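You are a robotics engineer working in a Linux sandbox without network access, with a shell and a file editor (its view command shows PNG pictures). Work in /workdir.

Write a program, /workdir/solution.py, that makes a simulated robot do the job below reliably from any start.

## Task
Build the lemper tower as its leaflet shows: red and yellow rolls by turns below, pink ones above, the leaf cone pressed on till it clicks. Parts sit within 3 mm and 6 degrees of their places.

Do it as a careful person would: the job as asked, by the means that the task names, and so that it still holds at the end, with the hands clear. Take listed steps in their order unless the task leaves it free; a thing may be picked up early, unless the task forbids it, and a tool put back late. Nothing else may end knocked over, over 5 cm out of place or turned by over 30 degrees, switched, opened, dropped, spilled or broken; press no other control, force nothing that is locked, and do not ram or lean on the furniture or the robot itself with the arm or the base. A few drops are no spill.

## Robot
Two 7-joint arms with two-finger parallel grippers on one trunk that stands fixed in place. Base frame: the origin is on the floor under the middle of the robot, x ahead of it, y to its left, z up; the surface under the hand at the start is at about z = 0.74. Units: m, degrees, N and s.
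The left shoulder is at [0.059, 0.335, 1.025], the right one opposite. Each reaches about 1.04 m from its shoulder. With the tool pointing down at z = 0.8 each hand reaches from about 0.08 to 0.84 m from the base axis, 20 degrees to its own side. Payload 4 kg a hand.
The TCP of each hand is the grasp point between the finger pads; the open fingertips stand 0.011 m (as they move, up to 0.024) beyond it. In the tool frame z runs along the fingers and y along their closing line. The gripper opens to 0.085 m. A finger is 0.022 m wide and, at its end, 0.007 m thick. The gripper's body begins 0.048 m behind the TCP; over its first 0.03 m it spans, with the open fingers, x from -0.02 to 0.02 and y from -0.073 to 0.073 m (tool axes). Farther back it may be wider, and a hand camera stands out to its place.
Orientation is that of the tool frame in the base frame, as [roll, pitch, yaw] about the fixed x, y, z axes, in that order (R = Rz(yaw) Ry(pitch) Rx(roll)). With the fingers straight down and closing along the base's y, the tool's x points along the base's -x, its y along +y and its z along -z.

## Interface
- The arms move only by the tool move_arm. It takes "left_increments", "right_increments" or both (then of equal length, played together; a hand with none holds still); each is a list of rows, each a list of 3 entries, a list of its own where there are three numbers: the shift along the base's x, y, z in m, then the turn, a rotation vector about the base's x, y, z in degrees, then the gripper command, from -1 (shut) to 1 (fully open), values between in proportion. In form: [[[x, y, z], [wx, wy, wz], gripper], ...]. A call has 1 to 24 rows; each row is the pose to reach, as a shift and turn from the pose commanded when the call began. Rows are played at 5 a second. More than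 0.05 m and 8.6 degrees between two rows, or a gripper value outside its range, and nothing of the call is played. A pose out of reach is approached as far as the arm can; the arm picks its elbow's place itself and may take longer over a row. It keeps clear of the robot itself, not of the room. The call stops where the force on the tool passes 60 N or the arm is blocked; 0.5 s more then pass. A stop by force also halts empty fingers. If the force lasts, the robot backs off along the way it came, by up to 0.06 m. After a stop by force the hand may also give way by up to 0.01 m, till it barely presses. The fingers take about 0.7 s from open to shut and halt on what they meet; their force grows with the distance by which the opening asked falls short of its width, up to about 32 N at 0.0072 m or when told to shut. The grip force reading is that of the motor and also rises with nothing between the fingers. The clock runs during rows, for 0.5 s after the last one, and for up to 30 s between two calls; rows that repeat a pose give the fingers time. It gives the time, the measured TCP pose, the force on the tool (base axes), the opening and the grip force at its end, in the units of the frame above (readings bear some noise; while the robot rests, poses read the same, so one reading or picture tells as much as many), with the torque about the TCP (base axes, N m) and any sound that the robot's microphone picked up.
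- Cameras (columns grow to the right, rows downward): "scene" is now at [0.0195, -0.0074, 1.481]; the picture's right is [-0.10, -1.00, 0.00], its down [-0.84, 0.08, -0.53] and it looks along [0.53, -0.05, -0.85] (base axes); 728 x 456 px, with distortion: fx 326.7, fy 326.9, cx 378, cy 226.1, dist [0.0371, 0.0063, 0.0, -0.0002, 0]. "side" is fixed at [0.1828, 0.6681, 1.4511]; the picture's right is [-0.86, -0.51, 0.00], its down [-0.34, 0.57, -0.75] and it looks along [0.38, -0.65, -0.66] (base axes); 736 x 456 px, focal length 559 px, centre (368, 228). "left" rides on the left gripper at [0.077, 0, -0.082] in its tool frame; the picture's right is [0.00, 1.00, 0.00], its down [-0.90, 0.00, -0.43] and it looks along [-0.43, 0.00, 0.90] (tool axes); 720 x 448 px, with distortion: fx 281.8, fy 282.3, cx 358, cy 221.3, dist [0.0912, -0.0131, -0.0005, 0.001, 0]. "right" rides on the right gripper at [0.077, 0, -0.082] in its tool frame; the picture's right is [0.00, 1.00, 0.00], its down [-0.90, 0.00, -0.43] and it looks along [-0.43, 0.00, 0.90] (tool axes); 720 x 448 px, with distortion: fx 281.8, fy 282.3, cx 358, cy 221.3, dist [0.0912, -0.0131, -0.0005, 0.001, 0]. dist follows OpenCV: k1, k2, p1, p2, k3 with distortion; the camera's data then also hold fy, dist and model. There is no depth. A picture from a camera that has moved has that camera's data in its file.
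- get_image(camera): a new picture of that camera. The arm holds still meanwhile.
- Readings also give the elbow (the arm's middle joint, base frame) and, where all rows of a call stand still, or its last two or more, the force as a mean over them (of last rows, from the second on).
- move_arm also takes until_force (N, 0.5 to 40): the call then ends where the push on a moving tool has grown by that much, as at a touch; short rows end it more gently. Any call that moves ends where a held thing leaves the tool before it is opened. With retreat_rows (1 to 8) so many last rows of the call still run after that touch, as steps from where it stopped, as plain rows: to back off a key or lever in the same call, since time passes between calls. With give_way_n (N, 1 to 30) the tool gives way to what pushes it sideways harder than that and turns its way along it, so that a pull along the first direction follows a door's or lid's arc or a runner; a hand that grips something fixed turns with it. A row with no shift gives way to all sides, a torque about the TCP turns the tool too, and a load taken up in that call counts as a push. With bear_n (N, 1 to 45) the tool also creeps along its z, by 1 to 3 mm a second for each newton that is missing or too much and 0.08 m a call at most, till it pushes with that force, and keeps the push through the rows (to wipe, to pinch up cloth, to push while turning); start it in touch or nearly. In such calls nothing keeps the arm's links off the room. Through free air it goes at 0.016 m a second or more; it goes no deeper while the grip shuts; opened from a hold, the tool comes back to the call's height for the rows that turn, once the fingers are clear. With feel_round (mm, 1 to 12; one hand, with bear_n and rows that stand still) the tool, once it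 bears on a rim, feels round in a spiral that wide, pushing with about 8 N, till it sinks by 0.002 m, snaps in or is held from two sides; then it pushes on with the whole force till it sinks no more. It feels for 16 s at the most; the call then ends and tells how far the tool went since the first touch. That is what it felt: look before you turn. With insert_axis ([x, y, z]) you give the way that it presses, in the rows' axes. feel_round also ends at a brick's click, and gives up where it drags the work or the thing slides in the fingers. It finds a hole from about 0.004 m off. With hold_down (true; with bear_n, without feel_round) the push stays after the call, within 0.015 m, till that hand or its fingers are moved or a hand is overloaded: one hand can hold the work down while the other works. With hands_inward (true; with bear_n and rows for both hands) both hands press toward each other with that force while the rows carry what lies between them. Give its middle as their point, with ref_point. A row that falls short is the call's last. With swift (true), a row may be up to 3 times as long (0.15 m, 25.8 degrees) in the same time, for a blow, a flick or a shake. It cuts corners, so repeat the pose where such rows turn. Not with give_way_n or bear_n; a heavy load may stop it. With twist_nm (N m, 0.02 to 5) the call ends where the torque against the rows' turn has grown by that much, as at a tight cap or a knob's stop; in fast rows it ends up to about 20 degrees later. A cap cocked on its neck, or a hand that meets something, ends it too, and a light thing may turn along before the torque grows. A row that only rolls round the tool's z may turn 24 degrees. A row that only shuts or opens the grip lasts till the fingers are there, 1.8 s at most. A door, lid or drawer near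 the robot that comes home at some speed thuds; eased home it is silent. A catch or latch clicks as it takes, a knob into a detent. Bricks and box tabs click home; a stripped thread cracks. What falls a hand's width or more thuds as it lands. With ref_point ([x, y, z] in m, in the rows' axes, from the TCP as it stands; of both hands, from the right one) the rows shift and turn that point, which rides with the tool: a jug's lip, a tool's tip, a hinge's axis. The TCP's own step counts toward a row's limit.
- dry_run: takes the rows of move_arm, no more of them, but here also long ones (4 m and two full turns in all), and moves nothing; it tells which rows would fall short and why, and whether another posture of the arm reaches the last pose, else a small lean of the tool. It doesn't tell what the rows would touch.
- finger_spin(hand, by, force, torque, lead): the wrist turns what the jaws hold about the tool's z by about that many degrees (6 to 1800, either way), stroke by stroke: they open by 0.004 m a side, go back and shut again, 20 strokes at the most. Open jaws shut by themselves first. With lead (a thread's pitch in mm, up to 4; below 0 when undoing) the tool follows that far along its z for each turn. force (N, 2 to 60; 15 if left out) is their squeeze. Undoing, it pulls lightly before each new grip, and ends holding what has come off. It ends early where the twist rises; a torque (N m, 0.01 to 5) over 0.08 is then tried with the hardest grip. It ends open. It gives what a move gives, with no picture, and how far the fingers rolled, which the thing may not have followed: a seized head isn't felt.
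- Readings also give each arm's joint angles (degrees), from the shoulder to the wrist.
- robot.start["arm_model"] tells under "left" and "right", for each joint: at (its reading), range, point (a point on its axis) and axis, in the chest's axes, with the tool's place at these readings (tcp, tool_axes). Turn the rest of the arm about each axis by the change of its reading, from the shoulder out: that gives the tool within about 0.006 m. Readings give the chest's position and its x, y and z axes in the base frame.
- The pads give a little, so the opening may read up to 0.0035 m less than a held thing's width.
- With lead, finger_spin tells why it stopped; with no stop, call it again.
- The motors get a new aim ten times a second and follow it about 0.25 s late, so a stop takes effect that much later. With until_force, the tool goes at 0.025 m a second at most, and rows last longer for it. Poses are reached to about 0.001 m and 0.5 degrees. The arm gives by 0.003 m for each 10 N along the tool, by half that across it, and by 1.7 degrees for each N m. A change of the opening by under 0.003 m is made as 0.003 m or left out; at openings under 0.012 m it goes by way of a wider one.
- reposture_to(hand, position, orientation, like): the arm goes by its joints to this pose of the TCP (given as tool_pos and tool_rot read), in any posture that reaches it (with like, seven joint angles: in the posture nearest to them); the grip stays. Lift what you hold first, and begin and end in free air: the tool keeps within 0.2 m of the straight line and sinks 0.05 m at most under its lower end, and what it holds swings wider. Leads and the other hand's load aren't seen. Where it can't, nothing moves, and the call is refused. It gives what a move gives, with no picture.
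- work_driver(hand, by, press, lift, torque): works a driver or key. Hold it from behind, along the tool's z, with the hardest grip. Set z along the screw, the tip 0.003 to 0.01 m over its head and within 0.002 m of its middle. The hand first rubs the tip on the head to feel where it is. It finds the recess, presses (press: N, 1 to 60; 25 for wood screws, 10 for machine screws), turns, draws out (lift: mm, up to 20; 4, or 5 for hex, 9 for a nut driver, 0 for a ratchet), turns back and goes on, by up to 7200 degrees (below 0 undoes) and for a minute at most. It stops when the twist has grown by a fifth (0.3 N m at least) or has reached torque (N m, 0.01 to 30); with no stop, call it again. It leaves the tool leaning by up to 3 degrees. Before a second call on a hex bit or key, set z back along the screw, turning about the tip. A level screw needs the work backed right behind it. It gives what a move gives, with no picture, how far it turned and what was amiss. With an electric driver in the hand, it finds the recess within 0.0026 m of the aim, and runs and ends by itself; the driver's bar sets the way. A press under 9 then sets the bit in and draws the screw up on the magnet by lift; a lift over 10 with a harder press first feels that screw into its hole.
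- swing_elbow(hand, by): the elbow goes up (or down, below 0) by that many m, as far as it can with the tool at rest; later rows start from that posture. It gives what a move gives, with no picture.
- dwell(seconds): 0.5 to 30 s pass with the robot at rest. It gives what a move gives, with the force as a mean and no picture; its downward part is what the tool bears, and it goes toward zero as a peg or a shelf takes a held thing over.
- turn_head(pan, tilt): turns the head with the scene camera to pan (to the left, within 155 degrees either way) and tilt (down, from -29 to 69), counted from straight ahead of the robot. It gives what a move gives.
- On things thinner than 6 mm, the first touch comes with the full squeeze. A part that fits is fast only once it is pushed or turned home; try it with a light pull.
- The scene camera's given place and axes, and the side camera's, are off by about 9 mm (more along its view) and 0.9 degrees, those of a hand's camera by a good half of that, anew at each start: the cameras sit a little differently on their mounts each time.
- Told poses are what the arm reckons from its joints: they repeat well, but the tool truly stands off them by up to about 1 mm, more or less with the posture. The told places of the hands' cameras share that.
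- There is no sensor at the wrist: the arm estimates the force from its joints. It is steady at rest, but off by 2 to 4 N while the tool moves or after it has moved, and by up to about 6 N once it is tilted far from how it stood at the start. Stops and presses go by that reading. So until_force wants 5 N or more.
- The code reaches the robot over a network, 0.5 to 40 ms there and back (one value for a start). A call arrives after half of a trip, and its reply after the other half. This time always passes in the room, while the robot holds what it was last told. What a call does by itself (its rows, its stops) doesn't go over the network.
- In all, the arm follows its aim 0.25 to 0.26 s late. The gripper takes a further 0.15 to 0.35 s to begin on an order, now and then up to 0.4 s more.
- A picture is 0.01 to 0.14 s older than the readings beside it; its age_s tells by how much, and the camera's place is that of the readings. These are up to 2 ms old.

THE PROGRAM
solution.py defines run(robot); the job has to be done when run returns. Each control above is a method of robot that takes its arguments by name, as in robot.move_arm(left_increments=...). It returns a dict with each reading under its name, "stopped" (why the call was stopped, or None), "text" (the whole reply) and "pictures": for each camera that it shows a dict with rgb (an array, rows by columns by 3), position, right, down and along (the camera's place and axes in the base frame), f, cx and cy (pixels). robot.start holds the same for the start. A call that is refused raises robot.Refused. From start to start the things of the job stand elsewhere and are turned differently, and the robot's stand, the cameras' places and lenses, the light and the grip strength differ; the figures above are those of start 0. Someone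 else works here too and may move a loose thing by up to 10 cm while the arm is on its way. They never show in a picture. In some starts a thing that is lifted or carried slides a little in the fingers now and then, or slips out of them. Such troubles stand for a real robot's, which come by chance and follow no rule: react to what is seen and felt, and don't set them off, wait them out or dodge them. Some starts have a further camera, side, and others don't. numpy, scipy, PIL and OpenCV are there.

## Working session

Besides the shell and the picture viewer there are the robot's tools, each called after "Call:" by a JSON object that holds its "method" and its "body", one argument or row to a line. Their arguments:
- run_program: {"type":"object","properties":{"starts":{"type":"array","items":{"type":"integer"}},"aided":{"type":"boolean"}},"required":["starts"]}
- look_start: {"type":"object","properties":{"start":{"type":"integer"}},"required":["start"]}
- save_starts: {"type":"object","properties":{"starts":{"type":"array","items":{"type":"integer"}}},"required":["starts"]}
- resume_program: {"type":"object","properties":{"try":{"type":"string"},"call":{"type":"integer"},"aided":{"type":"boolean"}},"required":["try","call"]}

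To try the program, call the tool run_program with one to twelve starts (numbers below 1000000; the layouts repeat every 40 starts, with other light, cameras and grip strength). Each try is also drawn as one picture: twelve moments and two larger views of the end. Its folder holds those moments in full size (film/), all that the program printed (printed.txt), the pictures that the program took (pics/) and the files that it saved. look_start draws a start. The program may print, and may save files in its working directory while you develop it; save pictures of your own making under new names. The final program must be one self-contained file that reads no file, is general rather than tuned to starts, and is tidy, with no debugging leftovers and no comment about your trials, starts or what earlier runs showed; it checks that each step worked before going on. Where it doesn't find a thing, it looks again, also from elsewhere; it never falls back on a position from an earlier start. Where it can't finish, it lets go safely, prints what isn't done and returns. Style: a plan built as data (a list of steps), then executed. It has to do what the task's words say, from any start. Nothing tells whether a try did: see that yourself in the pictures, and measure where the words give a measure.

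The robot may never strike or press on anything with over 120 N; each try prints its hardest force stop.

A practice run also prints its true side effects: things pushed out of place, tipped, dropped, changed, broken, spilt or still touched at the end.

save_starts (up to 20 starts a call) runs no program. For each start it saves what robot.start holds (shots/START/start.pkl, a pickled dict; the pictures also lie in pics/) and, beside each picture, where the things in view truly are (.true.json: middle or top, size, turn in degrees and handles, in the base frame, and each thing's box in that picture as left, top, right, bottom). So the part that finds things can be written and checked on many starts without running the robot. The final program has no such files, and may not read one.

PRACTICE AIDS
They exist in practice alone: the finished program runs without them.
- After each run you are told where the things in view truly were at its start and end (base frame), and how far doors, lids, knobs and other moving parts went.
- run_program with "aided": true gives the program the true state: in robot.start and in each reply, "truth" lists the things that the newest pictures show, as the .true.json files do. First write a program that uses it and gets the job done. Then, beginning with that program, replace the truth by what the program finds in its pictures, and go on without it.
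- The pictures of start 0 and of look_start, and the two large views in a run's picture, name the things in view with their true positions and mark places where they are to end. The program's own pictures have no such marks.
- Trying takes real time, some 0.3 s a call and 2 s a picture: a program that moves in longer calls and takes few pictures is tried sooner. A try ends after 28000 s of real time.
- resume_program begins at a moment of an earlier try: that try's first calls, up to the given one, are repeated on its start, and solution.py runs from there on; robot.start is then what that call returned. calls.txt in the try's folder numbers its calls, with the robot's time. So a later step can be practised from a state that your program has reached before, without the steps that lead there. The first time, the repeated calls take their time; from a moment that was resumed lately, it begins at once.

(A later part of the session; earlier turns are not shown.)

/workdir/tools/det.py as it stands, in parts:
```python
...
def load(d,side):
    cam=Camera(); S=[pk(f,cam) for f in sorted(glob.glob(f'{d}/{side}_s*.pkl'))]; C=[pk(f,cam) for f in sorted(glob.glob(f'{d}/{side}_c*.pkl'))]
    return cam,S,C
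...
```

View /workdir/view/ends.png

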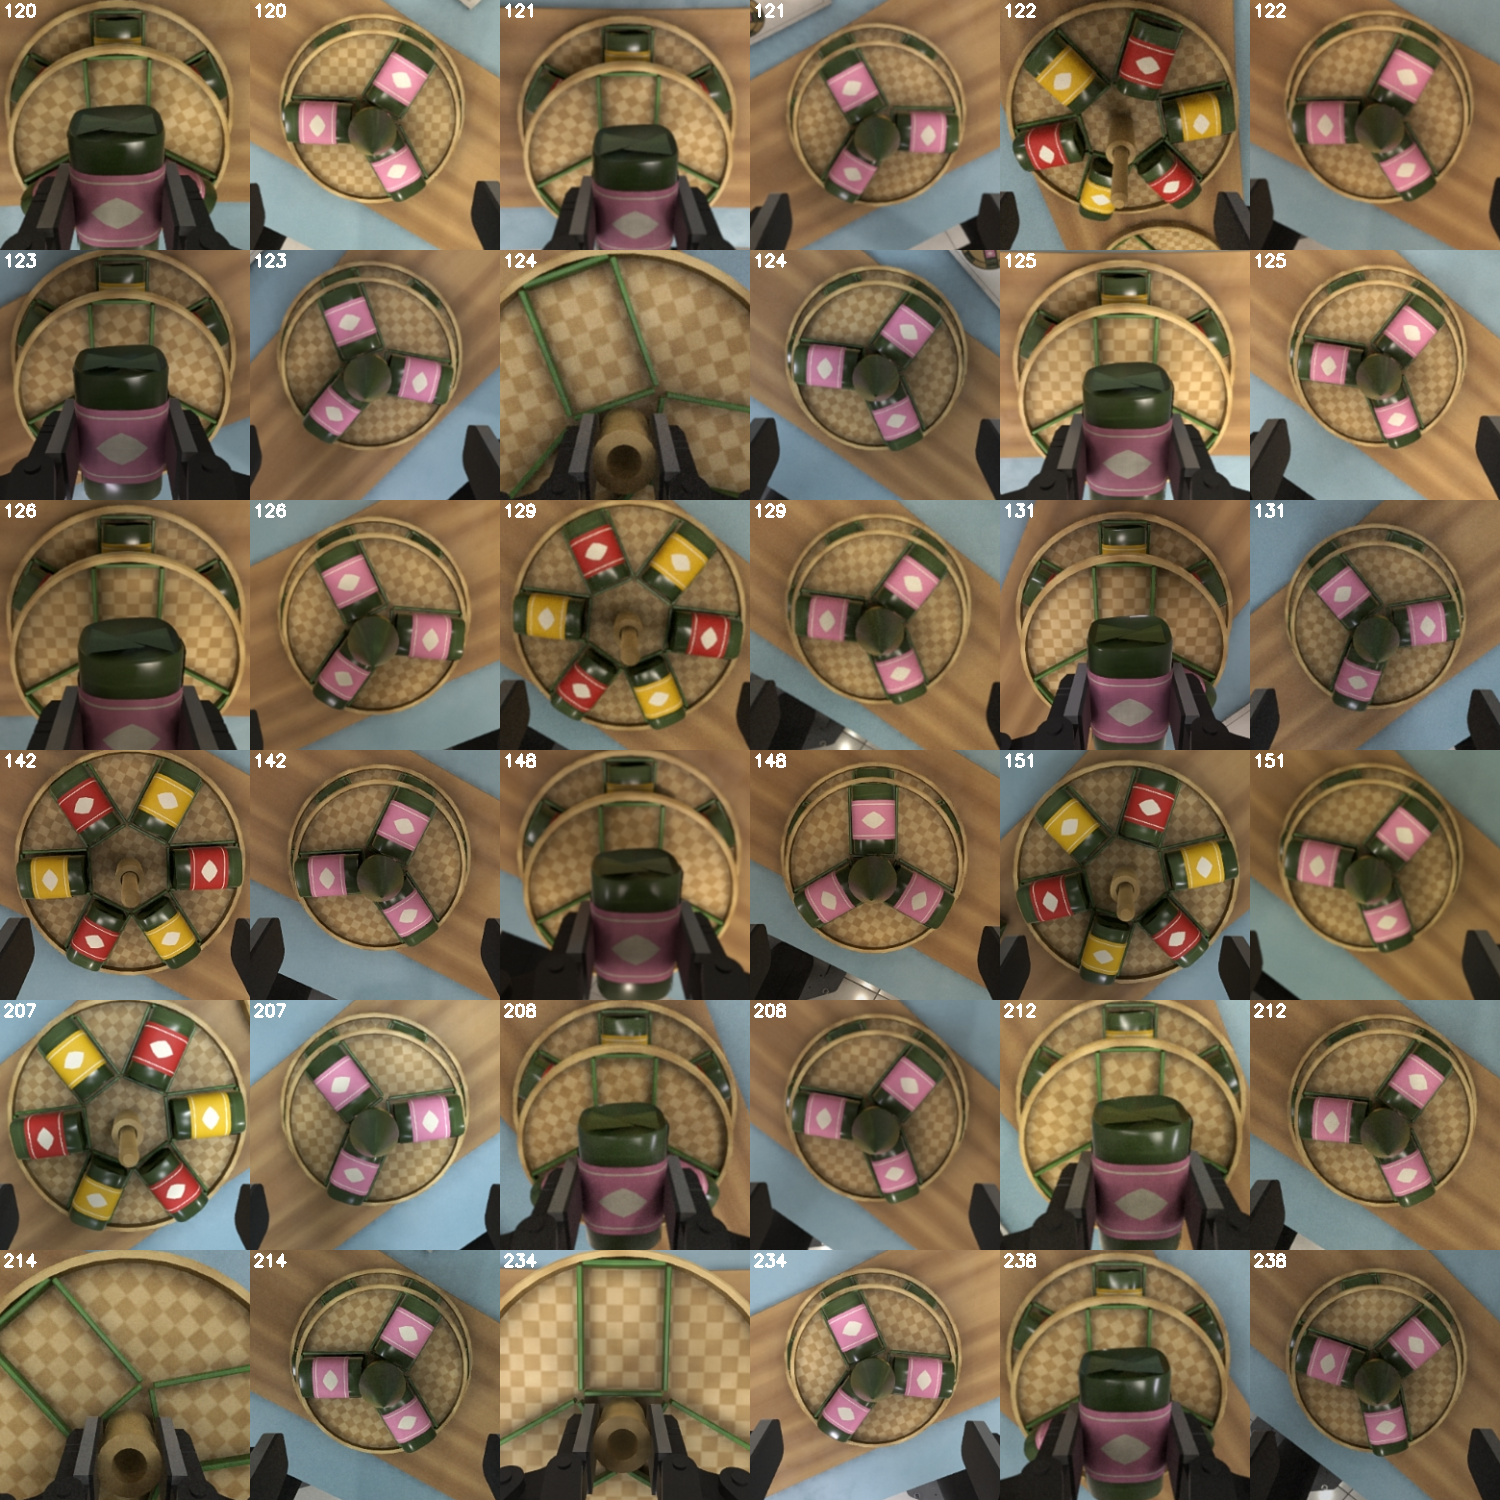

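```bash
cd /workdir && python3 - <<'E'
import json,glob,cv2,numpy as np
tiles=[]
for line in open('view/ends.txt'):
    s,b=line.split('|')[:2]; b=np.array(b.split(),float)
    d=glob.glob(f'runs/04[458]_start{s}')[0]
    c=np.r_[b[:2],.779]; best=None
    for f in sorted(glob.glob(d+'/pics/*.json')):
        j=json.load(open(f))
        if 'along' not in j: continue
        if np.linalg.norm(np.array(j['position'])+.27*np.array(j['along'])-c)<.008:
            im=cv2.imread(f[:-5]+'.png'); cx,cy=int(j['cx']),int(j['cy']); h=int(j['f']*.13/.27)
            t=cv2.resize(im[cy-h:cy+h,cx-h:cx+h],(220,220),interpolation=cv2.INTER_AREA)
            x=t.astype(float)+6; red=((x[...,2]/x[...,1]>2.2)&(x[...,0]/x[...,1]<1.25)).sum()
            if best is None or red>best[0]: best=(red,t)
    t=best[1]; cv2.putText(t,s,(3,16),0,.55,(255,255,255),2); tiles.append(t)
cv2.imwrite('view/ends2.png',np.vstack([np.hstack(tiles[i:i+6]) for i in range(0,18,6)]))
E
cmp solution.py final_v1.py && cmp solution.py runs/048_start238/solution.py && echo "solution.py is the tested final"; grep -n -E "open\(|pickle|truth|import os|debug" solution.py; for d in runs/04[458]_start*; do echo "${d#*start}: $(grep -c -E 'left the tool|slipped' $d/printed.txt) drop, $(grep -c 'get hold' $d/printed.txt) miss, $(grep -c 'not clicked' $d/printed.txt) noclick, $(grep Trouble $d/printed.txt | grep -v -c -E 'left the tool|slipped|get hold|not clicked') other"; done
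```

```text
solution.py is the tested final
120: 0 drop, 1 miss, 0 noclick, 0 other
121: 0 drop, 0 miss, 0 noclick, 0 other
122: 1 drop, 0 miss, 0 noclick, 0 other
123: 1 drop, 0 miss, 0 noclick, 0 other
124: 1 drop, 0 miss, 0 noclick, 0 other
125: 1 drop, 0 miss, 0 noclick, 0 other
126: 2 drop, 0 miss, 0 noclick, 0 other
129: 1 drop, 0 miss, 0 noclick, 0 other
131: 1 drop, 1 miss, 1 noclick, 0 other
142: 0 drop, 0 miss, 0 noclick, 0 other
148: 1 drop, 1 miss, 0 noclick, 0 other
151: 0 drop, 0 miss, 0 noclick, 2 other
207: 0 drop, 0 miss, 0 noclick, 1 other
208: 1 drop, 0 miss, 1 noclick, 0 other
212: 1 drop, 0 miss, 0 noclick, 0 other
214: 0 drop, 0 miss, 0 noclick, 0 other
234: 0 drop, 0 miss, 0 noclick, 0 other
238: 0 drop, 0 miss, 0 noclick, 0 other
```

View /workdir/view/ends2.png

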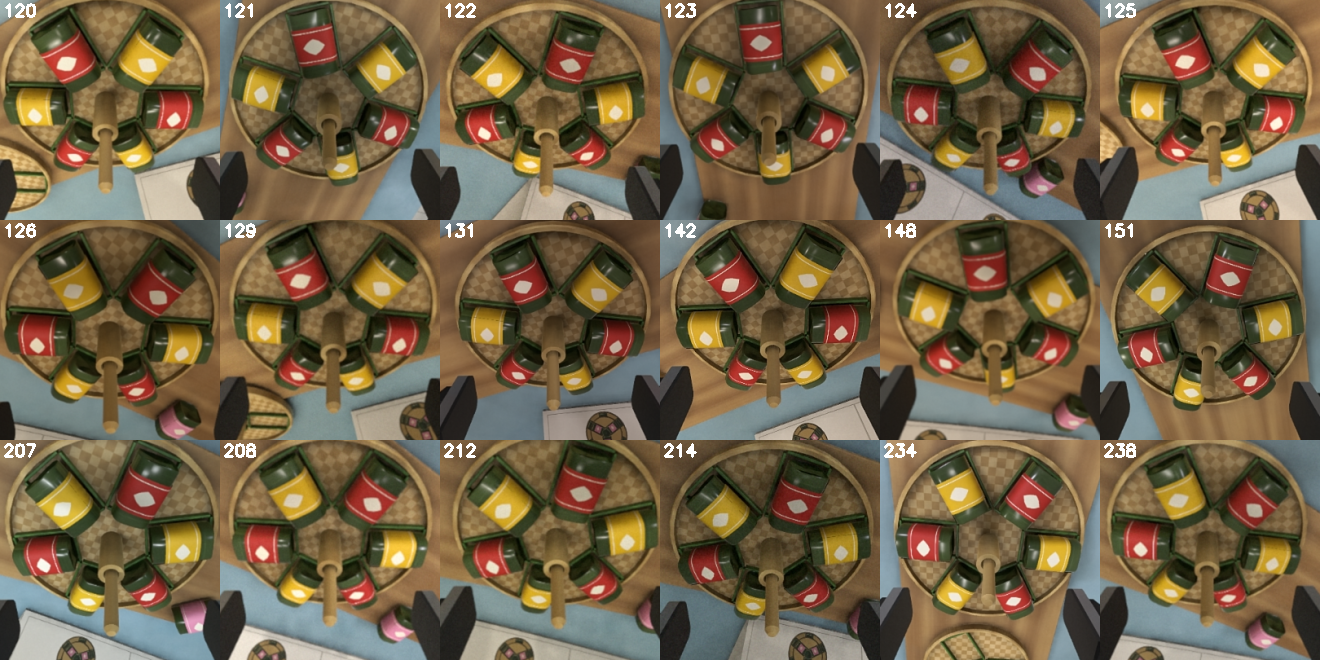

